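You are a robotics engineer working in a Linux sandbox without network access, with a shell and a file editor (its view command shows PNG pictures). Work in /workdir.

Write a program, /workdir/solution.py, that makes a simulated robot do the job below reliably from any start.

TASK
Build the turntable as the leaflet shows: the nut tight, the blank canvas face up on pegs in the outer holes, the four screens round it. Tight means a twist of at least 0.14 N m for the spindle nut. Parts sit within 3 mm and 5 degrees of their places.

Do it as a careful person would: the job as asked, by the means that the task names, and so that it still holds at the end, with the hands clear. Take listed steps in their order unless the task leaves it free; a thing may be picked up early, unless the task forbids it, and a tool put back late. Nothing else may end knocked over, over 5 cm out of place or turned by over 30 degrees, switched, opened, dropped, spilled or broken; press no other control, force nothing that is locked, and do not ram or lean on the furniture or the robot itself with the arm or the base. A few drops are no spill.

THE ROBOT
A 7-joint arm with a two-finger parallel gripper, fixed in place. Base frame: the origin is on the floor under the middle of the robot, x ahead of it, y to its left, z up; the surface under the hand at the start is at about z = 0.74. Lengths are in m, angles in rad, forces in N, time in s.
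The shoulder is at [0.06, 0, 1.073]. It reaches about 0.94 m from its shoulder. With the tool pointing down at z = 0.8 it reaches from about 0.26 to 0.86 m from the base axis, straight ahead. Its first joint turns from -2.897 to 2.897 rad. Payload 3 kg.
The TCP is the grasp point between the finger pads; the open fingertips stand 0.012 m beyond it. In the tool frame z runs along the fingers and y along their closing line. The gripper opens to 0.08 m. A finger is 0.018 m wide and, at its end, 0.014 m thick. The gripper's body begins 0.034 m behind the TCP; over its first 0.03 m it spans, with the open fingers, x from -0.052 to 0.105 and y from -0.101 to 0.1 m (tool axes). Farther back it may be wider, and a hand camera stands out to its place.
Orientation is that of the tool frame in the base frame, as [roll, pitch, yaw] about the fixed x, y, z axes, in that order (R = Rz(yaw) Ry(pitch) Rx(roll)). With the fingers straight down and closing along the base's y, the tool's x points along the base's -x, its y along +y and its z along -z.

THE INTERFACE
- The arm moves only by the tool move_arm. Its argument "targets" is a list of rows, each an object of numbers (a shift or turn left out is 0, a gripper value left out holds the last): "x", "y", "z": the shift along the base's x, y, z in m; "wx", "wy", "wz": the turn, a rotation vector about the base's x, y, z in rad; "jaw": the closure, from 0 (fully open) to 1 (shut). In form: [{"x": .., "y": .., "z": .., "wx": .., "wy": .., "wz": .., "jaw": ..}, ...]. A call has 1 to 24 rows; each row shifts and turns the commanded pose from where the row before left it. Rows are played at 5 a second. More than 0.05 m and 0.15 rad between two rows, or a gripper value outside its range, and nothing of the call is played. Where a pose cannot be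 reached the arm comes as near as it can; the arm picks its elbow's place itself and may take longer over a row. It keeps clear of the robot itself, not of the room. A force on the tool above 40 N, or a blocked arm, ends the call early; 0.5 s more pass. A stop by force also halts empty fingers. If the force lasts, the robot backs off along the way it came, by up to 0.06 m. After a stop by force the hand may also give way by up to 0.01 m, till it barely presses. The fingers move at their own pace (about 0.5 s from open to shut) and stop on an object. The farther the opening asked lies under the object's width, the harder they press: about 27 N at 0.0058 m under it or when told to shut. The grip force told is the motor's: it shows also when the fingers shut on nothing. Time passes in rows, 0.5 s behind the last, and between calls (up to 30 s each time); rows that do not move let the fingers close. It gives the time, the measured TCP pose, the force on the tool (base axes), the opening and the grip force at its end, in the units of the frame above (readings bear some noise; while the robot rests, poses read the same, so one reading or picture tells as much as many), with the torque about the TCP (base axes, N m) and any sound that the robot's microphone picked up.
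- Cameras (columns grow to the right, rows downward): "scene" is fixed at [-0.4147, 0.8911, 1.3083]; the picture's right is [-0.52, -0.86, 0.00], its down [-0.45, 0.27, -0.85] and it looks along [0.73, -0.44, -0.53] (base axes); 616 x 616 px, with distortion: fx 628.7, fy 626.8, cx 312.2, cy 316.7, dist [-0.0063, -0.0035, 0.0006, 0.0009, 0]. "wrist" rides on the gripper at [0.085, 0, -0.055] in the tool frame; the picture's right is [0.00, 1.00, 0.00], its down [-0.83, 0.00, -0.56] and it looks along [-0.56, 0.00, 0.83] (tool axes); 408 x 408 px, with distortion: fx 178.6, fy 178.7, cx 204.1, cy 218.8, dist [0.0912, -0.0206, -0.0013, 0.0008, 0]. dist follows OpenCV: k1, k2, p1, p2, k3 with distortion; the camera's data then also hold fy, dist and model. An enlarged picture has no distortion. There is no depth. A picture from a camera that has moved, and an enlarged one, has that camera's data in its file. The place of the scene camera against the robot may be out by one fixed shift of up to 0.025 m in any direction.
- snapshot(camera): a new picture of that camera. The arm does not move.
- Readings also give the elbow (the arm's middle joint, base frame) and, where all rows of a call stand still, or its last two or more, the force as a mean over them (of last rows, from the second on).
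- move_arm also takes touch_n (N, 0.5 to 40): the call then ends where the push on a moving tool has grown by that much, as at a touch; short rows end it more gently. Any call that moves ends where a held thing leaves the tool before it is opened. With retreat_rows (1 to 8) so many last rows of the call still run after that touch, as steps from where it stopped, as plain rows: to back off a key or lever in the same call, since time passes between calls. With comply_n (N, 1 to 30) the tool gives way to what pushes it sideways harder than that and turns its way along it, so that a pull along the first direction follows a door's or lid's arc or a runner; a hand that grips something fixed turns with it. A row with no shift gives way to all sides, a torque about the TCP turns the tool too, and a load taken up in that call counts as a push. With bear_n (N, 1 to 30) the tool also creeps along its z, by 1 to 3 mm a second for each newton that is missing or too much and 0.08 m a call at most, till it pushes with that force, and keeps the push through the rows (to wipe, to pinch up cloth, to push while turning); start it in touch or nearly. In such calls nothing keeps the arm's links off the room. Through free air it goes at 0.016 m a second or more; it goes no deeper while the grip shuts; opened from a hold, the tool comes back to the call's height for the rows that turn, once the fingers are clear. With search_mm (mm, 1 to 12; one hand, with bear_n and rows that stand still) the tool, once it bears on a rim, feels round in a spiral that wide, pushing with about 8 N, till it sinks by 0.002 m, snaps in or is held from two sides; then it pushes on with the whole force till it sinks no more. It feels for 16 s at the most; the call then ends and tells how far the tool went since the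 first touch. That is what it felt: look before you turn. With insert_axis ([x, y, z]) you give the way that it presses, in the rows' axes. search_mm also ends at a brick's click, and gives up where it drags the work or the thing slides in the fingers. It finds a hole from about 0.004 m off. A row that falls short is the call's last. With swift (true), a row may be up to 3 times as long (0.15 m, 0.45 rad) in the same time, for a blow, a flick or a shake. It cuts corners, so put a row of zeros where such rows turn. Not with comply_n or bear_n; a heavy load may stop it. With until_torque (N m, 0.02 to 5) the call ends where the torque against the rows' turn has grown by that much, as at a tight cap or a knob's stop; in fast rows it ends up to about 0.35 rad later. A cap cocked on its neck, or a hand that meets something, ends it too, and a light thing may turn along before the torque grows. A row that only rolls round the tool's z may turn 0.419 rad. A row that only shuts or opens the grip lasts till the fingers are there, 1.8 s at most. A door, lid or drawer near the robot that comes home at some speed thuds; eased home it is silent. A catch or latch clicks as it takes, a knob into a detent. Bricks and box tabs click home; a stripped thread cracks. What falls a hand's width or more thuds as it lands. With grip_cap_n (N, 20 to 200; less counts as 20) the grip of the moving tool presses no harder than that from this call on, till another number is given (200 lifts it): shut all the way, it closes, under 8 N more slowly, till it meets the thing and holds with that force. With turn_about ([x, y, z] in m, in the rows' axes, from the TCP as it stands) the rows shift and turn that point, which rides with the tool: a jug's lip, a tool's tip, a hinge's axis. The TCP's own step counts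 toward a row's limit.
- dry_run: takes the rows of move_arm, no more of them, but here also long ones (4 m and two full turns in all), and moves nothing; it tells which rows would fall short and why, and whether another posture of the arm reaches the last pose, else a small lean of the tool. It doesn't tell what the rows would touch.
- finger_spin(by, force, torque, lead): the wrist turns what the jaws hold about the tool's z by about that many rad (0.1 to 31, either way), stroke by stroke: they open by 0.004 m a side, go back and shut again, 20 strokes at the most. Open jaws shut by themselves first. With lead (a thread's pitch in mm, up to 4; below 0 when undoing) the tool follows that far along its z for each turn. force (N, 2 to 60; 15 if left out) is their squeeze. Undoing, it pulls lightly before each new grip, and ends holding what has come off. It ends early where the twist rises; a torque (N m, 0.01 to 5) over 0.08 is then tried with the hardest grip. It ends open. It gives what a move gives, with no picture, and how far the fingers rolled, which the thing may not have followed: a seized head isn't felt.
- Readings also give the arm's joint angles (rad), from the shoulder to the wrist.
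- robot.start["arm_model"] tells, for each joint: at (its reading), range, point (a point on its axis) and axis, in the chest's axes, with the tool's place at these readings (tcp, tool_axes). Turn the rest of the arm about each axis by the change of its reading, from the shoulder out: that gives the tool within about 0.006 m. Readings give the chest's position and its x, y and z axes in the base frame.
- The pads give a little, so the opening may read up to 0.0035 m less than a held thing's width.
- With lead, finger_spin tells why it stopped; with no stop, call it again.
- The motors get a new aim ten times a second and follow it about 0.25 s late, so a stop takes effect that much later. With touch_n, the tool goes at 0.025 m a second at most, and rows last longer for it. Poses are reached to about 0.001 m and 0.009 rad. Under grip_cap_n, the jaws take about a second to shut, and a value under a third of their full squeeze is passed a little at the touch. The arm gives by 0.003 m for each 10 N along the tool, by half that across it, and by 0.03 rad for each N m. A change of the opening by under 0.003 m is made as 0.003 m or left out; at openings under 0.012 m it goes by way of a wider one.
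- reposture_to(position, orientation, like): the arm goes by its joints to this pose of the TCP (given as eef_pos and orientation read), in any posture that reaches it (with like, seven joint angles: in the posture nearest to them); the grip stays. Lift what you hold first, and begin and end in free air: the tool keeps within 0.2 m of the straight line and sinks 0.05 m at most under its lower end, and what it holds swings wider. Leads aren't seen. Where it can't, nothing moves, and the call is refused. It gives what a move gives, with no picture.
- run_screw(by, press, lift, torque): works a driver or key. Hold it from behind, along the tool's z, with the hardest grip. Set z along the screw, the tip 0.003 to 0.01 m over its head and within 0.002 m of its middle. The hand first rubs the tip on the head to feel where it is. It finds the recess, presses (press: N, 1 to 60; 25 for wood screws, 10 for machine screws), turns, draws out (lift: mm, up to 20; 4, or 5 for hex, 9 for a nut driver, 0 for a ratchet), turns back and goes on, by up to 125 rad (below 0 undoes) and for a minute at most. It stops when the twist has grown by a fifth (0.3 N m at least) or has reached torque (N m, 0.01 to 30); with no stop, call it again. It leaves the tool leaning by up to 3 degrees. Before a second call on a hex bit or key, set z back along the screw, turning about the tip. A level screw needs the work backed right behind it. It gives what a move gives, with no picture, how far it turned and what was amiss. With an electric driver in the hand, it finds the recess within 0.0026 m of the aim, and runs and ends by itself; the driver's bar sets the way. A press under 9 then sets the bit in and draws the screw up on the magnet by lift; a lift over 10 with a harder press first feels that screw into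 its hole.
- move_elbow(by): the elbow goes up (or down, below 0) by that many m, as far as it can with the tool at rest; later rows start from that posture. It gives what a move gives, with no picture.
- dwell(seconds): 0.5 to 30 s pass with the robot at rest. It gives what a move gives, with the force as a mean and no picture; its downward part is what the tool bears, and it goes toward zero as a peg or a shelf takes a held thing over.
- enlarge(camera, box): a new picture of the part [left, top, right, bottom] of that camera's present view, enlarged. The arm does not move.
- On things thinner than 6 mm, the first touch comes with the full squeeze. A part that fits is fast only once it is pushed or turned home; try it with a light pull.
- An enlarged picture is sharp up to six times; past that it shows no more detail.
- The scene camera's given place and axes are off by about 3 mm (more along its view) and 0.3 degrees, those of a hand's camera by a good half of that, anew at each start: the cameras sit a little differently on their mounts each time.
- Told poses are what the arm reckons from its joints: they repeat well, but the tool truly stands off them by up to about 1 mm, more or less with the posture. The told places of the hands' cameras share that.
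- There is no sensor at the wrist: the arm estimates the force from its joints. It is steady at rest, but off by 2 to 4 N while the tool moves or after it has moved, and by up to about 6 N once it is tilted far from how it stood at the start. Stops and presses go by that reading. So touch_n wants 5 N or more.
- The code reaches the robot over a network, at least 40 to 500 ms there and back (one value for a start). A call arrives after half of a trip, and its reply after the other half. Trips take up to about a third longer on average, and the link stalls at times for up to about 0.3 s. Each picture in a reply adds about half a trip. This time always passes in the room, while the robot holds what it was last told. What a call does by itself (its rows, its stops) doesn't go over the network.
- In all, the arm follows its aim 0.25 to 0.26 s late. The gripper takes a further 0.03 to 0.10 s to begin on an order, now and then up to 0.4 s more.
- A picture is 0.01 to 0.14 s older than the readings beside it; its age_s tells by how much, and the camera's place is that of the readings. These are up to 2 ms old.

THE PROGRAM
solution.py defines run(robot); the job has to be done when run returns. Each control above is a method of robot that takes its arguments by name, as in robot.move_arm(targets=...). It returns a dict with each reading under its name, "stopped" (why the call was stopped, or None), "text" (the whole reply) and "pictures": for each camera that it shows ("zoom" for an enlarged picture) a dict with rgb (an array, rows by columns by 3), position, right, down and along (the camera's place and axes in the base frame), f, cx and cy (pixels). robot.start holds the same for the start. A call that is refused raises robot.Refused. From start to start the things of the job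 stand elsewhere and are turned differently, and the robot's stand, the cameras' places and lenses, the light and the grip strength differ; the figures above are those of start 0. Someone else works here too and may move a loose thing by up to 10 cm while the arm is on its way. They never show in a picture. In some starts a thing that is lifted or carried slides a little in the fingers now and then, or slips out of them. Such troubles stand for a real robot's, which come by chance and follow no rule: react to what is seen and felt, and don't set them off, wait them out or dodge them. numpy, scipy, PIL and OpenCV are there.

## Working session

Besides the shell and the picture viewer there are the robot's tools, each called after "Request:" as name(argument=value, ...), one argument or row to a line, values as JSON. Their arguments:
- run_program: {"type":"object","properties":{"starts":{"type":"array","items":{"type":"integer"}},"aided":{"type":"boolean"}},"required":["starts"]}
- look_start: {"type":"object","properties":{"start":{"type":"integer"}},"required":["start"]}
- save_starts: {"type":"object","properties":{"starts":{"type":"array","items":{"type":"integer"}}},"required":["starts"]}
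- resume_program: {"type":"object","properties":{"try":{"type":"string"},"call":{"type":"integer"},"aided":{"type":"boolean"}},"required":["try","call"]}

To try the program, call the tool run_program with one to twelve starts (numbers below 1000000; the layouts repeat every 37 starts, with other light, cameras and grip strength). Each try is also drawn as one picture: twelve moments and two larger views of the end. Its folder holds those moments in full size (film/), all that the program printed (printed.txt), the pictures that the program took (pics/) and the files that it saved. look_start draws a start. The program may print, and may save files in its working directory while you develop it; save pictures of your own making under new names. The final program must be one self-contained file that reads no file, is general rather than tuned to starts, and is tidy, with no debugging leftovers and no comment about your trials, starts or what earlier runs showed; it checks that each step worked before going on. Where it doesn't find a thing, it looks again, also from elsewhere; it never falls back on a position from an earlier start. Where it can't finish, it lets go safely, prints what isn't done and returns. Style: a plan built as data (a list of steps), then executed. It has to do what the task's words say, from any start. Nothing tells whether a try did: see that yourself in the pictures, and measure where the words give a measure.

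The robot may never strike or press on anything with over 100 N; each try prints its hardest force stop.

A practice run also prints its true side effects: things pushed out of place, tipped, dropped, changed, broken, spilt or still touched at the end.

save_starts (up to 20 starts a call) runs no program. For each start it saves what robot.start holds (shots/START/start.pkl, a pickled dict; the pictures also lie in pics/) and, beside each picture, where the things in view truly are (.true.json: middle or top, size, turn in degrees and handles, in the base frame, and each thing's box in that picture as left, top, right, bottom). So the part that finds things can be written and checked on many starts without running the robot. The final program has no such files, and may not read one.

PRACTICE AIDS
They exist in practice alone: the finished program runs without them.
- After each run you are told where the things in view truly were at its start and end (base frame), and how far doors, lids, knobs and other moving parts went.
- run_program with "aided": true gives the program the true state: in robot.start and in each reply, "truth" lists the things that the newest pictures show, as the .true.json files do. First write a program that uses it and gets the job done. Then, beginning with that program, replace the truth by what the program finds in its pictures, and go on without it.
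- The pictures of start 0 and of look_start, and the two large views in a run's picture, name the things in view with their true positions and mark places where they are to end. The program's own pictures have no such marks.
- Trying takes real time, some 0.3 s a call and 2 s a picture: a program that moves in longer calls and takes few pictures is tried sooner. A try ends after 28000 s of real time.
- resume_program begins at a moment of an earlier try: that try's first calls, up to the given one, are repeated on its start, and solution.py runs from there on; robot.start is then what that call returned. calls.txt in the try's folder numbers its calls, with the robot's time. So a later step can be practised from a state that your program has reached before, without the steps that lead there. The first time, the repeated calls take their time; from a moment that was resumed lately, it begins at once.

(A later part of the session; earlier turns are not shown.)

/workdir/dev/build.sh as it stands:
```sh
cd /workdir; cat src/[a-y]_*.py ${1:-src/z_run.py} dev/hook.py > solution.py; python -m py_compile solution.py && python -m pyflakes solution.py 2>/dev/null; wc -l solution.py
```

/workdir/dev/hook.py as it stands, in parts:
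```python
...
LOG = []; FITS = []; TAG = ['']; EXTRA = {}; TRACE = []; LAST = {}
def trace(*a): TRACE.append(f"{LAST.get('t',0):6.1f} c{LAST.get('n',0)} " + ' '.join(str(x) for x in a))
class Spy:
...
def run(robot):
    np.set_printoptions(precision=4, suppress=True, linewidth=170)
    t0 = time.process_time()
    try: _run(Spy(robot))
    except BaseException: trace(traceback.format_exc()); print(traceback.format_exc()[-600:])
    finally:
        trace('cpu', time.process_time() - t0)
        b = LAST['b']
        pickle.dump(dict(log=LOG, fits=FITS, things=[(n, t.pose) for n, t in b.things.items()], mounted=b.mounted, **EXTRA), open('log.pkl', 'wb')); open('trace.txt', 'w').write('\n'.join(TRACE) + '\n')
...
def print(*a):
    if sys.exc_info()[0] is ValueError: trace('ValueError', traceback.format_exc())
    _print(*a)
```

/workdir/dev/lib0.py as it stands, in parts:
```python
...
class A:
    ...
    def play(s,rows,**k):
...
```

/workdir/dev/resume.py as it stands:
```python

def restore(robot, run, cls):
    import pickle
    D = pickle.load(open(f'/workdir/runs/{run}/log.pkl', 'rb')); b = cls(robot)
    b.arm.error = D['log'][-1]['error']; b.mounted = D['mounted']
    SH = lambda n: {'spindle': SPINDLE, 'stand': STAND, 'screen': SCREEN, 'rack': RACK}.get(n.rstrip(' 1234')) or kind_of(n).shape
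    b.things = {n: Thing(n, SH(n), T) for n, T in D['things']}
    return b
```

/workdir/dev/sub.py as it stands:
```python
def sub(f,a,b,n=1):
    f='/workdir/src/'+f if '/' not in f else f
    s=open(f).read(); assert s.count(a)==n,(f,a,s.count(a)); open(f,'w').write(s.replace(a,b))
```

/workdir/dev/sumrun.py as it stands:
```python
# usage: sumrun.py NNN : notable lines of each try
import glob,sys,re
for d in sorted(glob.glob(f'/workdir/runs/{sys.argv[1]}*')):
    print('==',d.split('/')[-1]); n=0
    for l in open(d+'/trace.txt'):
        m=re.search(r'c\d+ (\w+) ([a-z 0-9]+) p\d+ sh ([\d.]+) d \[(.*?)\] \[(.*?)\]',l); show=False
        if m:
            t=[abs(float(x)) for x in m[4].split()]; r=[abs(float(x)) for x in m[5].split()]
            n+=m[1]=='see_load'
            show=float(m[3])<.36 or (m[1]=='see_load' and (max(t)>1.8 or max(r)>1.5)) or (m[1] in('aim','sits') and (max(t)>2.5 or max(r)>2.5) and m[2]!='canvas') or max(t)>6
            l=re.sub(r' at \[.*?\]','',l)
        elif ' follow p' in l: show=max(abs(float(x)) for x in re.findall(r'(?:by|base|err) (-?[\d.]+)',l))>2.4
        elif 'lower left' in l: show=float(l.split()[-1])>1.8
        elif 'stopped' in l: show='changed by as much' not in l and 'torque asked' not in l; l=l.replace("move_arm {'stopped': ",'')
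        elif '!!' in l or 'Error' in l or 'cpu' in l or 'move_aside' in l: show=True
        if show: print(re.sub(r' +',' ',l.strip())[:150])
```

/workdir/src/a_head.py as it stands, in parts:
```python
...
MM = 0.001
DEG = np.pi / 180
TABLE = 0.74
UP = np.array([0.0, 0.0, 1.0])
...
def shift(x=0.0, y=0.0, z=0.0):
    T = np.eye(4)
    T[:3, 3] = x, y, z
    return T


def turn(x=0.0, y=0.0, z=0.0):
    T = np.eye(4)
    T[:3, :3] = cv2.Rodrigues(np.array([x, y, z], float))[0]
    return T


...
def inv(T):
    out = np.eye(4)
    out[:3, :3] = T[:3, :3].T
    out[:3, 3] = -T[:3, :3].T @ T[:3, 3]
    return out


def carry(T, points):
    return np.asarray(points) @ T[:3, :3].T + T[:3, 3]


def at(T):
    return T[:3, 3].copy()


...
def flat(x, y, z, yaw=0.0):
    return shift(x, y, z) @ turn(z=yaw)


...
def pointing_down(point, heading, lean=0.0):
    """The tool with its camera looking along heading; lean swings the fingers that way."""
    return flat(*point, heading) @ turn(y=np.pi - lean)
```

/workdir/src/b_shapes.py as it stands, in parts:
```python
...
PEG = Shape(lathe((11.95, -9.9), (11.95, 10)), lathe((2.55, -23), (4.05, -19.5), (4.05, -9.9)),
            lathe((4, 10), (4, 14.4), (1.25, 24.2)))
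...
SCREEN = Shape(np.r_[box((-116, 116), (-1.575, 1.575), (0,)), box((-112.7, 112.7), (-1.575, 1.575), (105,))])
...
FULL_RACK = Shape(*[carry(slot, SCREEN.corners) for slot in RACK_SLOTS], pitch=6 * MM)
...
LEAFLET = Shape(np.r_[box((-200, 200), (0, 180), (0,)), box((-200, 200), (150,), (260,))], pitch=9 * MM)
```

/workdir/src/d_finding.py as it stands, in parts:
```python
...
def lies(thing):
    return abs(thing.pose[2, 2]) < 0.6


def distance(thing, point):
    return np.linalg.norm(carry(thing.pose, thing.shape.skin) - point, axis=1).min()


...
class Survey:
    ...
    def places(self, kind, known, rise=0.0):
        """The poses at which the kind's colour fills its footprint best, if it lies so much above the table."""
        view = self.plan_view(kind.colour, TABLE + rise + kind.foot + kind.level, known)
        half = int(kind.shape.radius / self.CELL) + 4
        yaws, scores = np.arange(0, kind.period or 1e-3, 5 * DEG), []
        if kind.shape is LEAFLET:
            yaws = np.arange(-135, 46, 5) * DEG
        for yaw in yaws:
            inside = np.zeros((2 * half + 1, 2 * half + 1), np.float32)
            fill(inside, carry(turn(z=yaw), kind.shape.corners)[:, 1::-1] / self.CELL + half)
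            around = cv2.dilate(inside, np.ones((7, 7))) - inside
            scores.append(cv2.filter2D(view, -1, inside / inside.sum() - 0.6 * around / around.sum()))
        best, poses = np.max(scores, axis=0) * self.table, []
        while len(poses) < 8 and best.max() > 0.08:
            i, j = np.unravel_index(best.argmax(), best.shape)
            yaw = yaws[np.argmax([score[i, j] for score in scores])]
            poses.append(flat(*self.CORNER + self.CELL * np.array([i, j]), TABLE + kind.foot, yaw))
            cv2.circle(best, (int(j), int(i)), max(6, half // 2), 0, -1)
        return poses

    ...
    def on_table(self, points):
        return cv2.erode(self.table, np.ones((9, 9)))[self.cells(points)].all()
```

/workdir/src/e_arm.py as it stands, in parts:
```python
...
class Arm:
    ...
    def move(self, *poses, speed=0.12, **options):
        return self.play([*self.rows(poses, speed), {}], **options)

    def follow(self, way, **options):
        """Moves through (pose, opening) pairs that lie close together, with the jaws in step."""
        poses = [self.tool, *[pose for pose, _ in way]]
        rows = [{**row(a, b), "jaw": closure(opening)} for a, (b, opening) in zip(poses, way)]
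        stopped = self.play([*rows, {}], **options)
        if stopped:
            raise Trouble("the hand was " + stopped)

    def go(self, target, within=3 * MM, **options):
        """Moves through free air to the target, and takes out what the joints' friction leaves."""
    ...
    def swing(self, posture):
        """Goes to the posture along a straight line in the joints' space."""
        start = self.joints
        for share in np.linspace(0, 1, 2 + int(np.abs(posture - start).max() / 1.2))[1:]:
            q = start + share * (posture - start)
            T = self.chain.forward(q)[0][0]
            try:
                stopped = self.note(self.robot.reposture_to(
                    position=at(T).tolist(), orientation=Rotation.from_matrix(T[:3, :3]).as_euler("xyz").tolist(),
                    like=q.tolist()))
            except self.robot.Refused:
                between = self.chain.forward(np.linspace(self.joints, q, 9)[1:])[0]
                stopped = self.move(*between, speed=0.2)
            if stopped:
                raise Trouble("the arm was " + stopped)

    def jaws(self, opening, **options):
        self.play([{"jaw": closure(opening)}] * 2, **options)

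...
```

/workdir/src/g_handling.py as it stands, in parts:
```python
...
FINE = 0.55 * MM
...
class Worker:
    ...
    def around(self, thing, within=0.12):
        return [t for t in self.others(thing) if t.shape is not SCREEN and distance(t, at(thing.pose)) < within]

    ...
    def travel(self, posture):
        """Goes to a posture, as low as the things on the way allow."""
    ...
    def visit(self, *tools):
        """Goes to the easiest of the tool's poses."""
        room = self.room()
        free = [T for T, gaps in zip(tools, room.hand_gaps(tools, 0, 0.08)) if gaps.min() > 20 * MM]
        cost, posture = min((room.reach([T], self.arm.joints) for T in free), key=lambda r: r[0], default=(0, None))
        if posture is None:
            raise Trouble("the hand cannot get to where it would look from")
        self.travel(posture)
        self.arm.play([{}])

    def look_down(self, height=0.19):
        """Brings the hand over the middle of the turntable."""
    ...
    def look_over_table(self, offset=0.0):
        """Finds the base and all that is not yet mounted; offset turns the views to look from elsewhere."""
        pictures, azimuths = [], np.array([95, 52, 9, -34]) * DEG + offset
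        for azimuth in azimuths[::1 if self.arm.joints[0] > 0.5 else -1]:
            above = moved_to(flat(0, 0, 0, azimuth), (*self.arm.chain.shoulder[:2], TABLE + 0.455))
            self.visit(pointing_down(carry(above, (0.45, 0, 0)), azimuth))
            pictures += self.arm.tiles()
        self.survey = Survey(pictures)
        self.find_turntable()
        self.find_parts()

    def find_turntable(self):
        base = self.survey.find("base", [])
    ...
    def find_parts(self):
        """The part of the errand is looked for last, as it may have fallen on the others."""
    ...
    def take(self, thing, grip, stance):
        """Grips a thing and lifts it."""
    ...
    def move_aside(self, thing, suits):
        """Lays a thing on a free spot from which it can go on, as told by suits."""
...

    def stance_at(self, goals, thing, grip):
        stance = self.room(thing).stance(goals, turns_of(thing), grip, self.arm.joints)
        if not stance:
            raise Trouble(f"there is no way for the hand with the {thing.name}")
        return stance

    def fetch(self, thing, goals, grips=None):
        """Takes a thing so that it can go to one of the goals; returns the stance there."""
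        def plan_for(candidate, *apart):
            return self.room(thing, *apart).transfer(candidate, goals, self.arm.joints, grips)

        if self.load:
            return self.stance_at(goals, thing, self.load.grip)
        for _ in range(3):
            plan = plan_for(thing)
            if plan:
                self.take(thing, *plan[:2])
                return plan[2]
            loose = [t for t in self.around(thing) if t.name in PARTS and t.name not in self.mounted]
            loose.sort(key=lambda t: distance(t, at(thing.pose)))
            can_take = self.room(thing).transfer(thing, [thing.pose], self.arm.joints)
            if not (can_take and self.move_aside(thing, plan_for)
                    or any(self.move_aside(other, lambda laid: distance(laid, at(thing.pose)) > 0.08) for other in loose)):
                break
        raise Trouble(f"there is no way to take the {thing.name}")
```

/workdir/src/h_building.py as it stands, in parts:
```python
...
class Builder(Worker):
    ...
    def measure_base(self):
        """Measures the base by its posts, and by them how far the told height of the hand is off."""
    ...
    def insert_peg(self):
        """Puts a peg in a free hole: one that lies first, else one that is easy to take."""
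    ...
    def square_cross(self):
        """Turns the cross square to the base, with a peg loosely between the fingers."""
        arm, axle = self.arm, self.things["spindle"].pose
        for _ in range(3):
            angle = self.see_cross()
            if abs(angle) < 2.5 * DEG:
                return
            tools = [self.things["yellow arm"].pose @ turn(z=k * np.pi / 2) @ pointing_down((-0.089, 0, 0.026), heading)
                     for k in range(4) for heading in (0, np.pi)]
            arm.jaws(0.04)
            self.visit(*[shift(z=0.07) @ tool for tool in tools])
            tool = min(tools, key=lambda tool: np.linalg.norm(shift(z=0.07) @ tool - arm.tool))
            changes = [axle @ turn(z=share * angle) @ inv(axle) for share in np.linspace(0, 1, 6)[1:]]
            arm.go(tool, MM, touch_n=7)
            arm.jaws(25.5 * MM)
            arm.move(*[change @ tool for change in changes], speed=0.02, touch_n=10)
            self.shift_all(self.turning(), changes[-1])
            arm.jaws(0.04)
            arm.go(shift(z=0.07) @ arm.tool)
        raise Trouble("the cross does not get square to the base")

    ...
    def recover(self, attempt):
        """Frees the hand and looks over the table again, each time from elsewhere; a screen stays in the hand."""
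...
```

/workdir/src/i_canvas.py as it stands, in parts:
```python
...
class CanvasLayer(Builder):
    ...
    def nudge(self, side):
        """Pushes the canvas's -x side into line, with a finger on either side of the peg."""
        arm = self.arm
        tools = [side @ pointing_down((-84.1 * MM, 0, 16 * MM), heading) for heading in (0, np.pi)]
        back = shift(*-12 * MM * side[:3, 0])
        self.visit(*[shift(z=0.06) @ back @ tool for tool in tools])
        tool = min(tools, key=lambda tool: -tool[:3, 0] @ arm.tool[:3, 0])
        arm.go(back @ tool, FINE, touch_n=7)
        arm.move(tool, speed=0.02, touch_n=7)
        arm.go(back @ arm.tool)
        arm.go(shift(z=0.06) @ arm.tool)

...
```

View /workdir/dev/m.png

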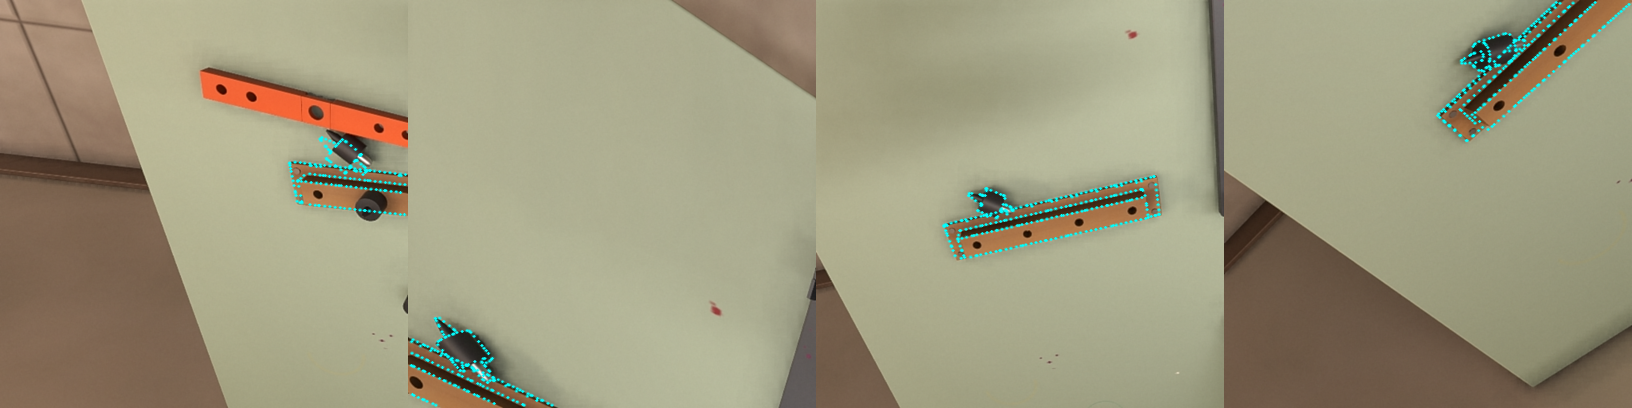

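```bash
cd /workdir && PYTHONPATH=dev python - <<'E'
from sub import sub
sub('g_handling.py','''    def stance_at(self, goals, thing, grip):''','''    def drag_free(self, thing):
        """Draws a thing sideways under the shut fingertips, toward room and within reach; one that lies rolls."""
        arm, room, skin = self.arm, self.room(thing), carry(thing.pose, thing.shape.skin)

        def merit(heading):
            moved = skin + carry(turn(z=heading), (0.015, 0, 0))
            beyond = np.linalg.norm((moved.mean(0) - arm.chain.shoulder)[:2]) - 0.7
            return min(room.tree.query(moved)[0].min(), 0.03) - max(beyond, 0) / 2 + self.survey.on_table(moved)

        if thing.shape is PEG and not lies(thing) or thing.shape is SCREEN:
            return False
        far, leans = (0.012, (0,)) if lies(thing) else (0.045, (0, 25, 45))
        x, y, _ = thing.pose[:3, 2 * lies(thing)]
        heading = max(np.arctan2(y, x) + np.array([-0.5, 0.5]) * np.pi, key=merit)
        slide = carry(turn(z=heading), (far, 0, 0))
        top = np.r_[skin.mean(0)[:2], skin[:, 2].max() + 12 * MM] - slide / 2 * lies(thing)
        arm.jaws(0)
        tool = self.visit(*[pointing_down(top + 0.06 * UP, heading + k * np.pi / 2, lean * DEG)
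                            for k in range(4) for lean in leans])
        arm.go(shift(z=-0.05) @ tool, MM, touch_n=8)
        arm.move(shift(z=-0.065) @ tool, speed=0.01, touch_n=5)
        arm.move(shift(*slide * (1 + lies(thing))) @ arm.tool, speed=0.012, bear_n=7)
        thing.pose = shift(*slide) @ thing.pose
        arm.go(shift(z=0.05) @ arm.tool, speed=0.03)
        return True

    def stance_at(self, goals, thing, grip):''')
sub('g_handling.py','''                    or any(self.move_aside(other, lambda laid: distance(laid, at(thing.pose)) > 0.08) for other in loose)):''','''                    or any(self.move_aside(other, lambda laid: distance(laid, at(thing.pose)) > 0.08) for other in loose)
                    or self.drag_free(thing)):''')
sub('g_handling.py','''        """Goes to the easiest of the tool's poses."""''','''        """Goes to the easiest of the tool's poses, and returns it."""''')
sub('g_handling.py','''        self.travel(posture)
        self.arm.play([{}])
''','''        self.travel(posture)
        self.arm.play([{}])
        return min(tools, key=lambda tool: np.linalg.norm(tool - self.arm.tool))
''')
sub('h_building.py','''            self.visit(*[shift(z=0.07) @ tool for tool in tools])
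            tool = min(tools, key=lambda tool: np.linalg.norm(shift(z=0.07) @ tool - arm.tool))
''','''            tool = shift(z=-0.07) @ self.visit(*[shift(z=0.07) @ tool for tool in tools])
''')
sub('i_canvas.py','''        self.visit(*[shift(z=0.06) @ back @ tool for tool in tools])
        tool = min(tools, key=lambda tool: -tool[:3, 0] @ arm.tool[:3, 0])
        arm.go(back @ tool, FINE, touch_n=7)
        arm.move(tool, speed=0.02, touch_n=7)
''','''        start = shift(z=-0.06) @ self.visit(*[shift(z=0.06) @ back @ tool for tool in tools])
        arm.go(start, FINE, touch_n=7)
        arm.move(inv(back) @ start, speed=0.02, touch_n=7)
''')
sub('g_handling.py','''        for _ in range(3):
            plan = plan_for(thing)''','''        for _ in range(4):
            plan = plan_for(thing)''')
E
python - <<'E'
s=open('/workdir/dev/hook.py').read()
s=s.replace("trace('cpu', time.process_time() - t0)","trace('cpu', time.process_time() - t0, 'rss', rss())").replace("def trace(*a):","def rss():\n    import resource; return resource.getrusage(resource.RUSAGE_SELF).ru_maxrss // 1024\ndef trace(*a):")
s=s.replace("    t0 = time.process_time()\n","    t0 = time.process_time()\n    import faulthandler; faulthandler.enable(open('fault.txt', 'w'))\n")
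open('/workdir/dev/hook.py','w').write(s)
E
cat dev/resume.py - > /tmp/r.py <<'E'
def run(robot):
    b = restore(robot,'034_start99',ScreenSetter)
    b.things['rack'].shape = FULL_RACK
    b.look_over_table(); b.measure_base()
    for k in range(3):
        try:
            b.insert_peg(); break
        except Trouble as e:
            print(e); b.recover(k)
E
sh dev/build.sh /tmp/r.py; cat > /tmp/mon.sh <<'E'
while true; do echo "$(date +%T) $(free -m | awk '/Mem/{print $3}') $(ps -eo rss,comm --sort=-rss | awk 'NR>1&&NR<6{printf "%d:%s ",$1/1024,$2}')"; sleep 2; done
E
nohup sh /tmp/mon.sh > /tmp/mon.txt 2>&1 &
```

```text
2036 solution.py
```

Request:
resume_program(
  try="034_start99",
  call=391,
  aided=true,
)

```text
start 99: the program ran to its end; ended at 851 s after 81 calls; force stops 0; side effects: none; picture: runs/035_start99/film.png
truly, at the start (base frame, m): turntable base middle [0.285, 0.497, 0.776], turned -45.0 degrees; slide ring middle [0.184, 0.35, 0.746], turned -42.0 degrees; hub middle [0.448, 0.351, 0.756], turned 154.0 degrees; yellow arm middle [0.375, 0.216, 0.747], turned -82.0 degrees; orange arm middle [0.576, 0.245, 0.747], turned 127.0 degrees; brass collar middle [0.512, 0.067, 0.744], turned -16.0 degrees; canvas peg middle [0.608, 0.458, 0.763], turned -89.0 degrees; canvas peg middle [0.658, 0.44, 0.763], turned -136.0 degrees; canvas peg middle [0.598, 0.333, 0.772], turned -45.0 degrees; canvas peg middle [0.58, 0.284, 0.752], turned 7.0 degrees; blank canvas middle [0.108, 0.667, 0.798], turned -45.0 degrees; splash screen middle [-0.043, 0.818, 0.799], turned 45.0 degrees; splash screen middle [-0.02, 0.795, 0.799], turned 45.0 degrees; splash screen middle [0.004, 0.771, 0.799], turned 45.0 degrees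; splash screen middle [0.025, 0.75, 0.799], turned 45.0 degrees; spindle nut middle [0.474, 0.145, 0.748], turned -30.0 degrees
truly, at the end (base frame, m): turntable base middle [0.285, 0.497, 0.776], turned -45.0 degrees; slide ring middle [0.285, 0.497, 0.76], turned -42.0 degrees; hub middle [0.285, 0.497, 0.782], turned 137.0 degrees; yellow arm middle [0.285, 0.497, 0.787], turned -43.0 degrees; orange arm middle [0.285, 0.497, 0.787], turned 46.0 degrees; brass collar middle [0.285, 0.497, 0.798], turned 59.0 degrees; canvas peg middle [0.343, 0.443, 0.804], turned -58.0 degrees; canvas peg middle [0.23, 0.44, 0.804], turned -121.0 degrees; canvas peg middle [0.227, 0.552, 0.804], turned 92.0 degrees; canvas peg middle [0.341, 0.554, 0.804], turned -97.0 degrees; blank canvas middle [0.108, 0.667, 0.798], turned -45.0 degrees; splash screen middle [-0.043, 0.818, 0.799], turned 45.0 degrees; splash screen middle [-0.02, 0.795, 0.799], turned 45.0 degrees; splash screen middle [0.004, 0.771, 0.799], turned 45.0 degrees; splash screen middle [0.025, 0.75, 0.799], turned 45.0 degrees; spindle nut middle [0.285, 0.497, 0.812], turned 18.0 degrees
```

```bash
cd /workdir && PYTHONPATH=dev python - <<'E'
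from sub import sub
sub('d_finding.py','''        yaws, scores = np.arange(0, kind.period or 1e-3, 5 * DEG), []
        if kind.shape is LEAFLET:
            yaws = np.arange(-135, 46, 5) * DEG
        for yaw in yaws:
''','''        best, yaws, poses = np.zeros(self.SIZE, np.float32), np.zeros(self.SIZE), []
        first, last = (-135 * DEG, 46 * DEG) if kind.shape is LEAFLET else (0, kind.period or DEG)
        for yaw in np.arange(first, last, 5 * DEG):
''')
sub('d_finding.py','''            scores.append(cv2.filter2D(view, -1, inside / inside.sum() - 0.6 * around / around.sum()))
        best, poses = np.max(scores, axis=0) * self.table, []
''','''            score = cv2.filter2D(view, -1, inside / inside.sum() - 0.6 * around / around.sum()) * self.table
            yaws[score > best] = yaw
            best = np.maximum(best, score)
''')
sub('d_finding.py','''            yaw = yaws[np.argmax([score[i, j] for score in scores])]
            poses.append(flat(*self.CORNER + self.CELL * np.array([i, j]), TABLE + kind.foot, yaw))
''','''            poses.append(flat(*self.CORNER + self.CELL * np.array([i, j]), TABLE + kind.foot, yaws[i, j]))
''')
sub('g_handling.py','''        self.find_turntable()
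        self.find_parts()
''','''        self.find_turntable()
        self.find_parts()
        self.survey.shades.clear()
''')
sub('e_arm.py','"the hand was " + stopped','"a move ended early: " + stopped',2)
sub('e_arm.py','"the arm was " + stopped','"a move ended early: " + stopped')
E
OMP_NUM_THREADS=1 python /tmp/t_mem.py | tail -14 | tr '\n' ';'; mv runs/034_start93 /tmp/; python dev/sumrun.py 034 | uniq
```

```text
leaflet 95 112 rss 291;holder 107 118 rss 291;rack 113 195 rss 319;yellow arm 113 122 rss 319;orange arm 116 126 rss 319;hub 116 124 rss 319;slide ring 116 124 rss 319;nut 116 124 rss 319;collar 116 124 rss 319;peg 1 116 124 rss 319;peg 2 116 124 rss 319;peg 3 116 124 rss 319;peg 4 116 124 rss 319;clear 6 116 rss 167;== 034_start88
174.8 c154 lower left 4.2
188.1 c155 'stopped in row 3: it sank and bears again, or is held from t', 'the tool went since the first touch': [0.0009, -0.0024, -0.0009]} tcp [0.2
192.8 c160 sits yellow arm p58 sh 0.72 d [-0.2 -0.3 0.2] [0. 0.2 2.8] | true-est [ 0.6 0.2 -0.2] tilt 0
214.7 c180 follow p64 by 3.0 off base 3.1 err -0.0
224.4 c187 lower left 6.4
323.2 c261 lower left 2.6
328.7 c262 'stopped in row 3: it sank and bears again, or is held from t', 'the tool went since the first touch': [0.0, -0.0001, 0.0]} tcp [0.2877 0.5
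538.2 c310 follow p98 by 1.0 off base 3.9 err 0.3
586.4 c350 follow p107 by 0.0 off base 3.9 err 0.2
611.7 c368 sight peg 3 p113 sh 0.11 d [ 0.2 -0.1 0. ] [-0. 0. 0.] | true-est [ 23.5 -60.5 -11.6] tilt 90
611.7 c368 sight peg 3 p113 sh 0.12 d [ 2.7 -0.1 0. ] [-0. 0. 0.] | true-est [ 21.7 -62.2 -11.6] tilt 90
611.7 c368 !! take the peg 3 is not where it was
628.4 c402 follow p115 by 0.5 off base 4.5 err -0.4
640.4 c412 follow p142 by -0.5 off base 4.0 err 0.1
688.8 c436 follow p148 by 0.5 off base 4.5 err -0.4
789.1 c503 follow p161 by -0.5 off base 3.7 err 0.4
809.7 c517 follow p165 by 0.0 off base 3.7 err 0.4
859.6 c543 see_load canvas p169 sh 0.78 d [ -3.1 0.1 -10.6] [-0.1 1.8 -0.2] | true-est [ 1. -0.5 -0.3] tilt 21
859.6 c544 follow p170 by 1.0 off base 3.0 err 0.1
968.8 c620 sight rack p187 sh 0.34 d [-0.7 0.2 1. ] [0. 0. 0.2] | true-est [-9.6 10.2 40. ] tilt 1
1153.6 c757 cpu 157.568124769
== 034_start89
686.3 c382 see_load canvas p128 sh 0.88 d [-3.4 0.3 -1.8] [-0. 2.3 -0.1] | true-est [-0.8 0.6 -0. ] tilt 21
1031.4 c591 sits screen 1 p187 sh 0.82 d [-2.1 -3.1 0.3] [-1.2 0.7 -0.1] | true-est [-0.4 1.8 0.3] tilt 0
1031.4 c594 cpu 118.536956878
== 034_start90
172.8 c139 reposture_to {'stopped': 'the held thing left the tool; the commanded pose is now the ', 'heard': 'thud'} tcp [0.4034 0.3168 0.8839] F [0.7
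172.8 c139 !! travel the arm was the held thing left the tool; the commanded pose is now the measured one
325.3 c263 reposture_to {'stopped': 'the held thing left the tool; the commanded pose is now the '} tcp [0.5673 0.1987 0.867 ] F [-2.9, 11.0, 4.3] w 0
325.3 c263 !! travel the arm was the held thing left the tool; the commanded pose is now the measured one
779.3 c489 see_load peg 4 p185 sh 0.64 d [-0.1 0. 2.7] [0.2 0.2 0. ] | true-est [-0.4 0.8 0. ] tilt 0
835.1 c522 see_load canvas p193 sh 0.84 d [-0.9 0.2 -6.8] [ 0.2 0.9 -0.2] | true-est [ 0.5 -0.8 0.9] tilt 21
940.3 c601 see_load screen 1 p213 sh 0.87 d [ 2.3 -0. 16.4] [ 0.4 -0.2 0.1] | true-est [-1.1 0.1 -0.2] tilt 0
947.1 c605 !! take the screen 1 slid in the fingers
1000.1 c655 sight rack p244 sh 0.34 d [ 0.2 -2.6 -0.1] [-0. 0. 0.2] | true-est [ 9.6 -10.5 41.1] tilt 1
1157.4 c775 see_load screen 4 p276 sh 0.93 d [-0.9 0. 2.6] [-0. 0.2 -0. ] | true-est [0.4 0.2 2.1] tilt 0
1178.2 c797 cpu 182.51036900699998
== 034_start91
301.5 c209 lower left 15.8
624.1 c312 follow p119 by -2.5 off base -2.0 err 0.1
885.4 c437 see_load canvas p152 sh 0.84 d [-1.2 0.2 -8.5] [-0.1 1.3 -0.1] | true-est [ 0.3 -1. 0.2] tilt 21
1251.3 c649 cpu 144.55833377
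== 034_start92
262.8 c184 lower left 7.2
266.7 c185 'stopped in row 3: it sank and bears again, or is held from t', 'the tool went since the first touch': [-0.0001, 0.0004, -0.0078]} tcp [0.2
367.2 c254 lower left 2.3
597.7 c305 follow p97 by 1.5 off base 2.6 err -0.5
880.4 c455 see_load canvas p130 sh 0.86 d [-3.8 0.2 -9.3] [-0.1 2.6 -0.1] | true-est [-0.1 0. -1.3] tilt 21
1267.9 c689 cpu 125.67932752499999
== 034_start94
56.3 c53 sight slide ring p33 sh 0.23 d [ 0.8 -0.8 -0.1] [-0. -0. -0.] | true-est [ 0.9 -1.1 0.1] tilt 0
533.1 c286 sight peg 2 p99 sh 0.05 d [-0.1 -0. 0. ] [0. 0. 0.] | true-est [-11.9 -49.1 -11.6] tilt 90
533.1 c286 sight peg 2 p99 sh 0.05 d [-2.3 0.1 0. ] [-0. 0. -0.] | true-est [-12.9 -47.1 -11.6] tilt 90
533.1 c286 !! take the peg 2 is not where it was
591.9 c333 sight peg 4 p129 sh 0.31 d [ 0.7 0.1 -0. ] [0. 0. 1.2] | true-est [ 3. -0.7 0. ] tilt 90
766.0 c440 see_load canvas p156 sh 0.84 d [-2.4 0.1 -4.7] [-0.1 2. -0.1] | true-est [-0.1 -0.4 0.2] tilt 21
1096.7 c652 cpu 175.89228093399998
== 034_start95
69.4 c68 reposture_to {'stopped': 'the held thing left the tool; the commanded pose is now the '} tcp [0.3811 0.5323 0.8867] F [-0.2, -0.6, 0.2] w 0.0
69.4 c68 !! travel the arm was the held thing left the tool; the commanded pose is now the measured one
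258.1 c234 see_load orange arm p95 sh 0.62 d [0.3 0.1 0.4] [0. 1.8 0.1] | true-est [ 0.2 -0.3 0.1] tilt 2
268.7 c243 lower left 6.6
657.1 c416 sight peg 4 p147 sh 0.15 d [ 0.4 -0.1 -0. ] [0. 0. 0.] | true-est [ 1.1 1.9 -0.6] tilt 0
736.9 c464 see_load canvas p158 sh 0.83 d [-2. 0.1 -4.3] [ 0. 1.8 -0.2] | true-est [ 0.5 0.2 -0.2] tilt 21
1046.0 c687 cpu 150.895309284
== 034_start96
152.3 c139 lower left 23.1
207.7 c172 lower left 6.3
210.3 c173 'stopped in row 3: it sank and bears again, or is held from t', 'the tool went since the first touch': [0.0009, -0.0001, -0.0069]} tcp [0.4
649.5 c397 see_load canvas p126 sh 0.82 d [-0.2 0. -9.2] [-0.2 1.2 -0.2] | true-est [ 1.2 -1.3 -0.3] tilt 21
748.4 c464 sight rack p144 sh 0.32 d [0.1 0.1 1. ] [ 0. -0. -0.1] | true-est [-11. 10. 40.] tilt 1
955.3 c615 cpu 138.865555971
== 034_start97
226.5 c184 lower left 14.9
229.6 c185 'stopped in row 3: it sank and bears again, or is held from t', 'the tool went since the first touch': [-0.0006, -0.0005, -0.0157]} tcp [0.
245.6 c195 sight collar p68 sh 0.09 d [0.3 0.3 0. ] [-0. 0. -0.] | true-est [ -3.3 -35.7 -0.5] tilt 0
245.6 c195 sight collar p68 sh 0.11 d [-0.4 2.3 0. ] [-0. 0. -0.] | true-est [ -1.2 -36. -0.5] tilt 0
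245.6 c195 !! take the collar is not where it was
772.2 c470 see_load canvas p157 sh 0.87 d [-2.1 0.1 -8.8] [-0.1 2.7 -0.1] | true-est [ 0.2 -1. 0.3] tilt 21
1051.2 c638 sits screen 3 p204 sh 0.75 d [ 2.9 1.2 -0.8] [ 0.3 -1. 0.1] | true-est [-1.1 -1. 1.3] tilt 0
1084.9 c658 see_load screen 4 p208 sh 0.94 d [-0. 0.1 2.1] [ 0. 0.2 -0. ] | true-est [ 0.6 -1. 2. ] tilt 0
1111.6 c679 sits screen 2 p217 sh 0.83 d [ 0.6 -3.3 0.5] [-1.6 0.4 0.2] | true-est [0.9 0.6 0. ] tilt 0
1111.6 c681 cpu 159.379156422
== 034_start98
247.4 c188 lower left 7.5
250.9 c189 'stopped in row 3: it sank and bears again, or is held from t', 'the tool went since the first touch': [0.0009, -0.0007, -0.0068]} tcp [ 0.
344.0 c261 lower left 2.7
349.8 c262 'stopped in row 3: it sank and bears again, or is held from t', 'the tool went since the first touch': [-0.0005, -0.0005, 0.0001]} tcp [0.5
777.6 c435 see_load canvas p129 sh 0.84 d [-4.1 0.1 -3.8] [-0.1 2.6 -0.1] | true-est [-0.7 -0.4 1.2] tilt 21
967.1 c551 'stopped in row 5: the held thing left the tool; the commande'} tcp [0.4521 0.3942 0.8713] F [-1.1, 1.9, 0.0] w 0.0
967.1 c551 !! take the screen 2 has left the fingers
1020.3 c594 follow p187 by 89.5 off base -0.4 err 0.7
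1042.9 c608 see_load screen 2 p190 sh 0.82 d [ 3.9 -0. 0.4] [-0.1 -0.1 -0. ] | true-est [-0.7 -0.6 0. ] tilt 0
1191.2 c706 cpu 157.259754513
== 034_start99
309.0 c218 check_neighbours nut p91 sh 0.31 d [-0.2 0.4 -0.1] [-0. 0. 0.] | true-est [0.1 0.2 1. ] tilt 0
355.6 c250 check_neighbours peg 4 p100 sh 0.22 d [ 0.9 -0.7 0. ] [-0. -0. -1.1] | true-est [10.7 1.2 -0. ] tilt 90
355.6 c250 check_neighbours peg 4 p100 sh 0.25 d [-1.3 -6.1 0.1] [-0. -0. 0.7] | true-est [ 5. 2.2 -0.1] tilt 90
616.8 c315 check_neighbours peg 4 p122 sh 0.25 d [ 1.2 -0.2 -0. ] [ 0. 0. -2.3] | true-est [5. 1. 0.] tilt 90
1038.2 c569 cpu 186.724054987
```

```bash
cd /workdir && cat > dev/shares.py <<'E'
import glob,re,sys,collections,numpy as np
B={}
for pat in sys.argv[1:]:
  for f in glob.glob(f'/workdir/runs/{pat}*/trace.txt'):
    for l in open(f):
        m=re.search(r'c(\d+) (\w+) ([a-z ]+?)[ \d]* p(\d+) sh ([\d.]+)',l)
        if m: k=(m[2],m[3],f.split('/')[-2],m[4]); B[k]=max(B.get(k,0),float(m[5]))
G=collections.defaultdict(list)
for k,v in B.items(): G[k[:2]].append((v,k[2][:3]+'_'+k[2][9:]+'p'+k[3]))
for k in sorted(G):
    v=sorted(G[k]); print(*k,len(v),'med',v[len(v)//2][0],' '.join(f'{a}({b})' for a,b in v[:3]))
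E
python dev/shares.py 033 034
```

```text
aim base 168 med 0.73 0.57(033_83p235) 0.59(034_88p225) 0.61(033_84p181)
aim hub 46 med 0.66 0.55(034_88p57) 0.57(033_81p57) 0.57(033_83p88)
aim orange arm 94 med 0.65 0.52(034_94p135) 0.54(034_94p133) 0.56(034_88p150)
aim spindle 190 med 0.62 0.5(034_88p37) 0.51(033_76p75) 0.51(033_83p106)
aim yellow arm 174 med 0.73 0.59(033_83p162) 0.6(033_83p128) 0.61(033_83p160)
check_neighbours collar 39 med 0.72 0.58(034_88p32) 0.59(033_79p32) 0.59(034_88p50)
check_neighbours hub 13 med 0.74 0.61(033_83p32) 0.66(033_83p63) 0.67(033_82p32)
check_neighbours nut 44 med 0.56 0.31(034_99p91) 0.34(033_81p68) 0.38(034_91p83)
check_neighbours orange arm 27 med 0.72 0.51(034_90p32) 0.59(033_81p50) 0.61(034_88p50)
check_neighbours peg 141 med 0.83 0.25(034_99p100) 0.64(033_83p138) 0.65(034_89p108)
check_neighbours yellow arm 18 med 0.76 0.64(033_78p32) 0.65(034_99p64) 0.66(034_94p32)
find_screens rack 22 med 0.57 0.23(033_83p176) 0.45(034_97p174) 0.48(033_81p144)
measure_base base 108 med 0.8 0.72(033_78p31) 0.72(034_95p165) 0.73(034_88p93)
see_load canvas 42 med 0.84 0.65(034_88p171) 0.75(033_81p129) 0.76(033_81p127)
see_load collar 70 med 0.76 0.6(034_88p71) 0.63(033_81p74) 0.67(033_83p103)
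see_load hub 69 med 0.72 0.62(033_84p44) 0.62(034_88p45) 0.63(034_88p44)
see_load nut 75 med 0.61 0.45(033_84p79) 0.48(034_90p147) 0.49(034_91p105)
see_load orange arm 69 med 0.68 0.58(033_86p65) 0.58(034_88p65) 0.59(033_86p63)
see_load peg 279 med 0.62 0.46(033_81p96) 0.48(034_88p149) 0.48(034_95p144)
see_load screen 253 med 0.9 0.68(034_94p176) 0.68(034_96p176) 0.69(033_81p147)
see_load slide ring 70 med 0.72 0.6(034_88p36) 0.6(034_88p38) 0.64(033_81p35)
see_load yellow arm 70 med 0.72 0.6(033_76p53) 0.6(033_76p56) 0.6(034_96p53)
sight canvas 42 med 0.87 0.79(033_83p158) 0.8(033_81p126) 0.8(034_88p167)
sight collar 50 med 0.69 0.11(034_97p68) 0.49(033_83p100) 0.57(033_76p70)
sight hub 50 med 0.7 0.05(033_87p43) 0.59(033_81p42) 0.6(033_83p73)
sight nut 46 med 0.46 0.38(034_96p78) 0.39(033_81p78) 0.39(034_88p78)
sight orange arm 46 med 0.71 0.6(034_88p60) 0.62(034_88p61) 0.63(033_83p91)
sight peg 196 med 0.73 0.05(033_76p100) 0.05(034_94p99) 0.12(034_88p113)
sight rack 172 med 0.63 0.44(034_95p177) 0.45(033_81p146) 0.45(034_88p188)
sight slide ring 50 med 0.74 0.07(033_83p34) 0.64(034_88p34) 0.66(033_81p34)
sight yellow arm 48 med 0.76 0.66(034_88p52) 0.69(033_83p82) 0.69(033_83p83)
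sits canvas 62 med 0.82 0.61(034_95p167) 0.66(034_89p137) 0.67(034_94p171)
sits collar 23 med 0.57 0.45(034_88p76) 0.49(033_81p76) 0.5(034_95p108)
sits hub 23 med 0.75 0.63(033_81p49) 0.63(034_88p49) 0.66(033_83p80)
sits nut 23 med 0.54 0.46(034_91p109) 0.48(033_84p83) 0.48(033_86p85)
sits orange arm 23 med 0.75 0.67(033_81p67) 0.67(034_88p67) 0.7(033_83p98)
sits peg 90 med 0.66 0.55(034_88p164) 0.56(034_88p151) 0.58(033_83p129)
sits screen 168 med 0.73 0.41(033_87p184) 0.56(034_88p206) 0.58(034_88p230)
sits slide ring 23 med 0.85 0.79(034_88p40) 0.81(033_81p40) 0.82(033_83p71)
sits yellow arm 23 med 0.79 0.72(034_88p58) 0.73(033_76p58) 0.73(033_83p89)
```

```bash
cd /workdir && python - <<'E'
import glob,re
n=0
for f in sorted(glob.glob('runs/0[123]*/trace.txt')):
    L=open(f).read().split('\n'); full=any('screen 4' in l for l in L); n+=full
    for i,l in enumerate(L):
        if ('left the tool' in l and '!!' not in l) or ('has left the fingers' in l and 'left the tool' not in L[i-1]) or 'slid in' in l:
            prev=[x for x in L[:i] if ' sight ' in x][-1]; m=re.search(r'([\d.]+) c\d+ sight (.*?) p\d+.* at (\[.*?\])',prev)
            tk=[x for x in L[:i] if re.search(r'c\d+ take',x)]; dt=float(l.split()[0])-float(tk[-1].split()[0]) if tk and float(tk[-1].split()[0])>float(m[1]) else None
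            print(f.split('/')[1],m[2],m[3],'after take',dt and round(dt,1),re.sub(r"\{.*\}",'',l)[7:75])
print(n,'full')
E
grep -h "" runs/0[23]*/printed.txt | grep -c "left the"
```

```text
26Traceback (most recent call last):
  File "<stdin>", line 7, in <module>
IndexError: list index out of range
```

```bash
cd /workdir && cat > dev/drops.py <<'E'
import glob,re
n=0
for f in sorted(glob.glob('runs/0*/trace.txt')):
    L=open(f).read().split('\n'); full=any('sits screen 4' in l for l in L); n+=full
    for i,l in enumerate(L):
        if ('left the tool' in l and '!!' not in l) or ('has left the fingers' in l and 'left the tool' not in L[i-1]) or 'slid in' in l:
            prev=[x for x in L[:i] if re.search(r' (sight|take|approach) .* p\d+ ',x)]
            if not prev: continue
            m=re.search(r'([\d.]+) c\d+ \w+ (.*?) p\d+.* at (\[.*?\])',prev[-1])
            tk=[x for x in L[:i] if re.search(r'c\d+ take.* w ',x)]; dt=float(l.split()[0])-float(tk[-1].split()[0]) if tk and float(tk[-1].split()[0])>float(m[1]) else None
            p=re.search(r'tcp (\[.*?\])',l)
            print(f.split('/')[1],m[2],m[3],'after take',dt and round(dt,1),l.split()[2],p and p[1], 'slid' in l)
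print(n,'full')
E
python dev/drops.py
```

```text
018_start20 orange arm [0.6498 0.0676 0.7396] after take 1.8 reposture_to [0.5243 0.2336 0.8381] False
024_start20 screen 4 [-0.043   0.7474  0.7463] after take 54.8 move_arm [0.2177 0.2848 0.951 ] False
026_start8 yellow arm [0.5951 0.1521 0.7403] after take None move_arm [0.5718 0.1172 0.7838] False
026_start8 yellow arm [0.5909 0.1501 0.7395] after take 3.9 reposture_to [0.4474 0.2978 0.8599] False
027_start12 collar [0.5193 0.0805 0.7398] after take 4.6 reposture_to [0.4775 0.277  0.8489] False
027_start2 slide ring [0.5166 0.2446 0.7405] after take None move_arm [0.517  0.2448 0.7846] False
027_start2 slide ring [0.5216 0.246  0.7412] after take 4.3 reposture_to [0.4587 0.465  0.8884] False
027_start9 screen 2 [0.49   0.5434 0.746 ] after take None !! None True
027_start9 screen 2 [0.492  0.5418 0.7462] after take None !! None True
028_start15 hub [0.521  0.2154 0.74  ] after take None move_arm [0.5207 0.215  0.7884] False
028_start2 slide ring [0.5162 0.2459 0.7403] after take 18.8 move_arm [0.4579 0.4609 0.7866] False
028_start5 hub [0.4819 0.2536 0.7407] after take None move_arm [0.4817 0.253  0.7888] False
028_start5 hub [0.4805 0.2562 0.7407] after take None move_arm [0.4812 0.2558 0.7874] False
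028_start5 hub [0.4797 0.2572 0.7409] after take 4.6 move_arm [0.4795 0.2573 0.8182] False
028_start5 hub [0.4745 0.2581 0.7406] after take 6.0 reposture_to [0.3723 0.4108 0.8775] False
028_start8 hub [0.4061 0.1802 0.7399] after take 4.8 reposture_to [0.4077 0.2181 0.8562] False
028_start8 hub [0.4066 0.2038 0.7402] after take 4.8 reposture_to [0.3489 0.398  0.8826] False
029_start51 orange arm [0.5569 0.2091 0.7414] after take None move_arm [0.544  0.1696 0.7837] False
029_start51 nut [0.6552 0.1502 0.7434] after take 50.1 move_arm [0.2934 0.5187 0.872 ] False
029_start51 peg 4 [0.5653 0.0711 0.7641] after take 13.4 reposture_to [0.4574 0.34   0.895 ] False
029_start58 slide ring [0.6211 0.0486 0.7401] after take 2.9 move_arm [0.621  0.049  0.8143] False
029_start59 rack [0.0625 0.7121 0.7456] after take None move_arm [0.019  0.6906 0.8709] False
029_start59 rack [0.0626 0.7121 0.7454] after take None !! None True
032_start51 peg 1 [0.5929 0.4579 0.7632] after take 2.8 move_arm [0.5925 0.4582 0.829 ] False
032_start64 collar [0.868  0.1876 0.7397] after take 2.3 move_arm [0.8678 0.1874 0.8149] False
033_start85 hub [0.4393 0.2783 0.7406] after take None move_arm [0.4391 0.2781 0.7885] False
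034_start90 yellow arm [0.5633 0.1199 0.7401] after take 4.5 reposture_to [0.4034 0.3168 0.8839] False
034_start90 collar [ 0.6336 -0.0679  0.7408] after take 4.3 reposture_to [0.5673 0.1987 0.867 ] False
034_start90 rack [0.0985 0.6768 0.746 ] after take None !! None True
034_start95 slide ring [0.6214 0.0484 0.7398] after take 6.6 reposture_to [0.3811 0.5323 0.8867] False
034_start98 rack [0.4985 0.4108 0.7459] after take None move_arm [0.4521 0.3942 0.8713] False
59 full
```

```bash
cd /workdir && for r in 034_start90 034_start95 028_start8 028_start5 027_start12 029_start51 026_start8 027_start2; do echo == $r; grep -h "look_over_table\|left the tool; the c" runs/$r/trace.txt | grep -v '!!' | python -c "
import sys,re
prev=None
for l in sys.stdin:
    if 'look_over' in l:
        d=dict(re.findall(r'([a-z][a-z 0-9]+(?:\(.\))*)(\[.*?\])',l.split('look_over_table')[1]))
        f=lambda v:[float(x) for x in v[1:-1].split()][:2]
        if prev: print('  ',[(k,v) for k,v in d.items() if not any(abs(f(v)[0]-f(p)[0])+abs(f(v)[1]-f(p)[1])<.003 for p in prev.values())])
        prev=d
    else: print(l[:26])
"; done
```

```text
== 034_start90
 172.8 c139     reposture_
   [('yellow arm', '[0.449 0.329]')]
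 325.3 c263     reposture_
   [('collar', '[0.582 0.142]')]
   [('rack', '[0.099 0.677]'), ('screen 1', '[0.134 0.644]'), ('screen 2', '[0.11  0.665]'), ('screen 3', '[0.087 0.688]'), ('screen 4', '[0.065 0.711]')]
== 034_start95
  69.4 c68     reposture_t
   [('collar', '[0.498 0.14 ]'), ('slide ring', '[0.436 0.505]')]
== 028_start8
  96.7 c99     reposture_t
   [('hub', '[0.406 0.203]')]
 151.0 c147     reposture_
   [('hub', '[0.361 0.378]')]
   []
   [('stand', '[0.18 0.6 ]'), ('canvas', '[0.18 0.6 ]')]
   [('stand', '[0.183 0.605]'), ('canvas', '[0.183 0.605]')]
== 028_start5
 121.2 c93     move_arm {'
   []
 192.7 c141     move_arm {
   [('hub', '[0.481 0.256]')]
 270.7 c193     move_arm {
   [('hub', '[0.48  0.258]')]
 348.9 c241     reposture_
   [('rack', '[0.046 0.71 ]'), ('hub', '[0.394 0.391]')]
   [('rack', '[0.061 0.713]')]
== 027_start12
   [('yellow arm', '[0.392 0.307]')]
 311.4 c259     reposture_
   [('nut', '[0.665 0.144]'), ('collar', '[0.481 0.28 ]')]
== 029_start51
 227.2 c195     move_arm {
   [('nut', '[0.655 0.154]'), ('collar', '[0.385 0.372]'), ('peg 2', '[0.566 0.07 ]'), ('peg 4', '[0.495 0.485]'), ('orange arm', '[0.557 0.209]')]
   [('nut(A)', '[0.657 0.151 0.741]')]
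 509.0 c462     move_arm {
   [('nut', '[0.294 0.516]')]
   []
   []
   []
1132.6 c851     reposture_
== 026_start8
   []
   []
 242.6 c248     move_arm {
   [('yellow arm', '[0.59 0.15]')]
 292.7 c301     reposture_
== 027_start2
  47.2 c59     move_arm {'
   [('yellow arm', '[0.656 0.222]'), ('orange arm', '[0.68 0.16]'), ('slide ring', '[0.523 0.248]')]
  91.3 c106     reposture_
   [('slide ring', '[0.459 0.464]')]
   [('slide ring', '[0.458 0.462]'), ('peg 4', '[0.783 0.306]')]
```

```bash
cd /workdir && sh dev/build.sh && : > /tmp/mon.txt
```

```text
2059 solution.py
```

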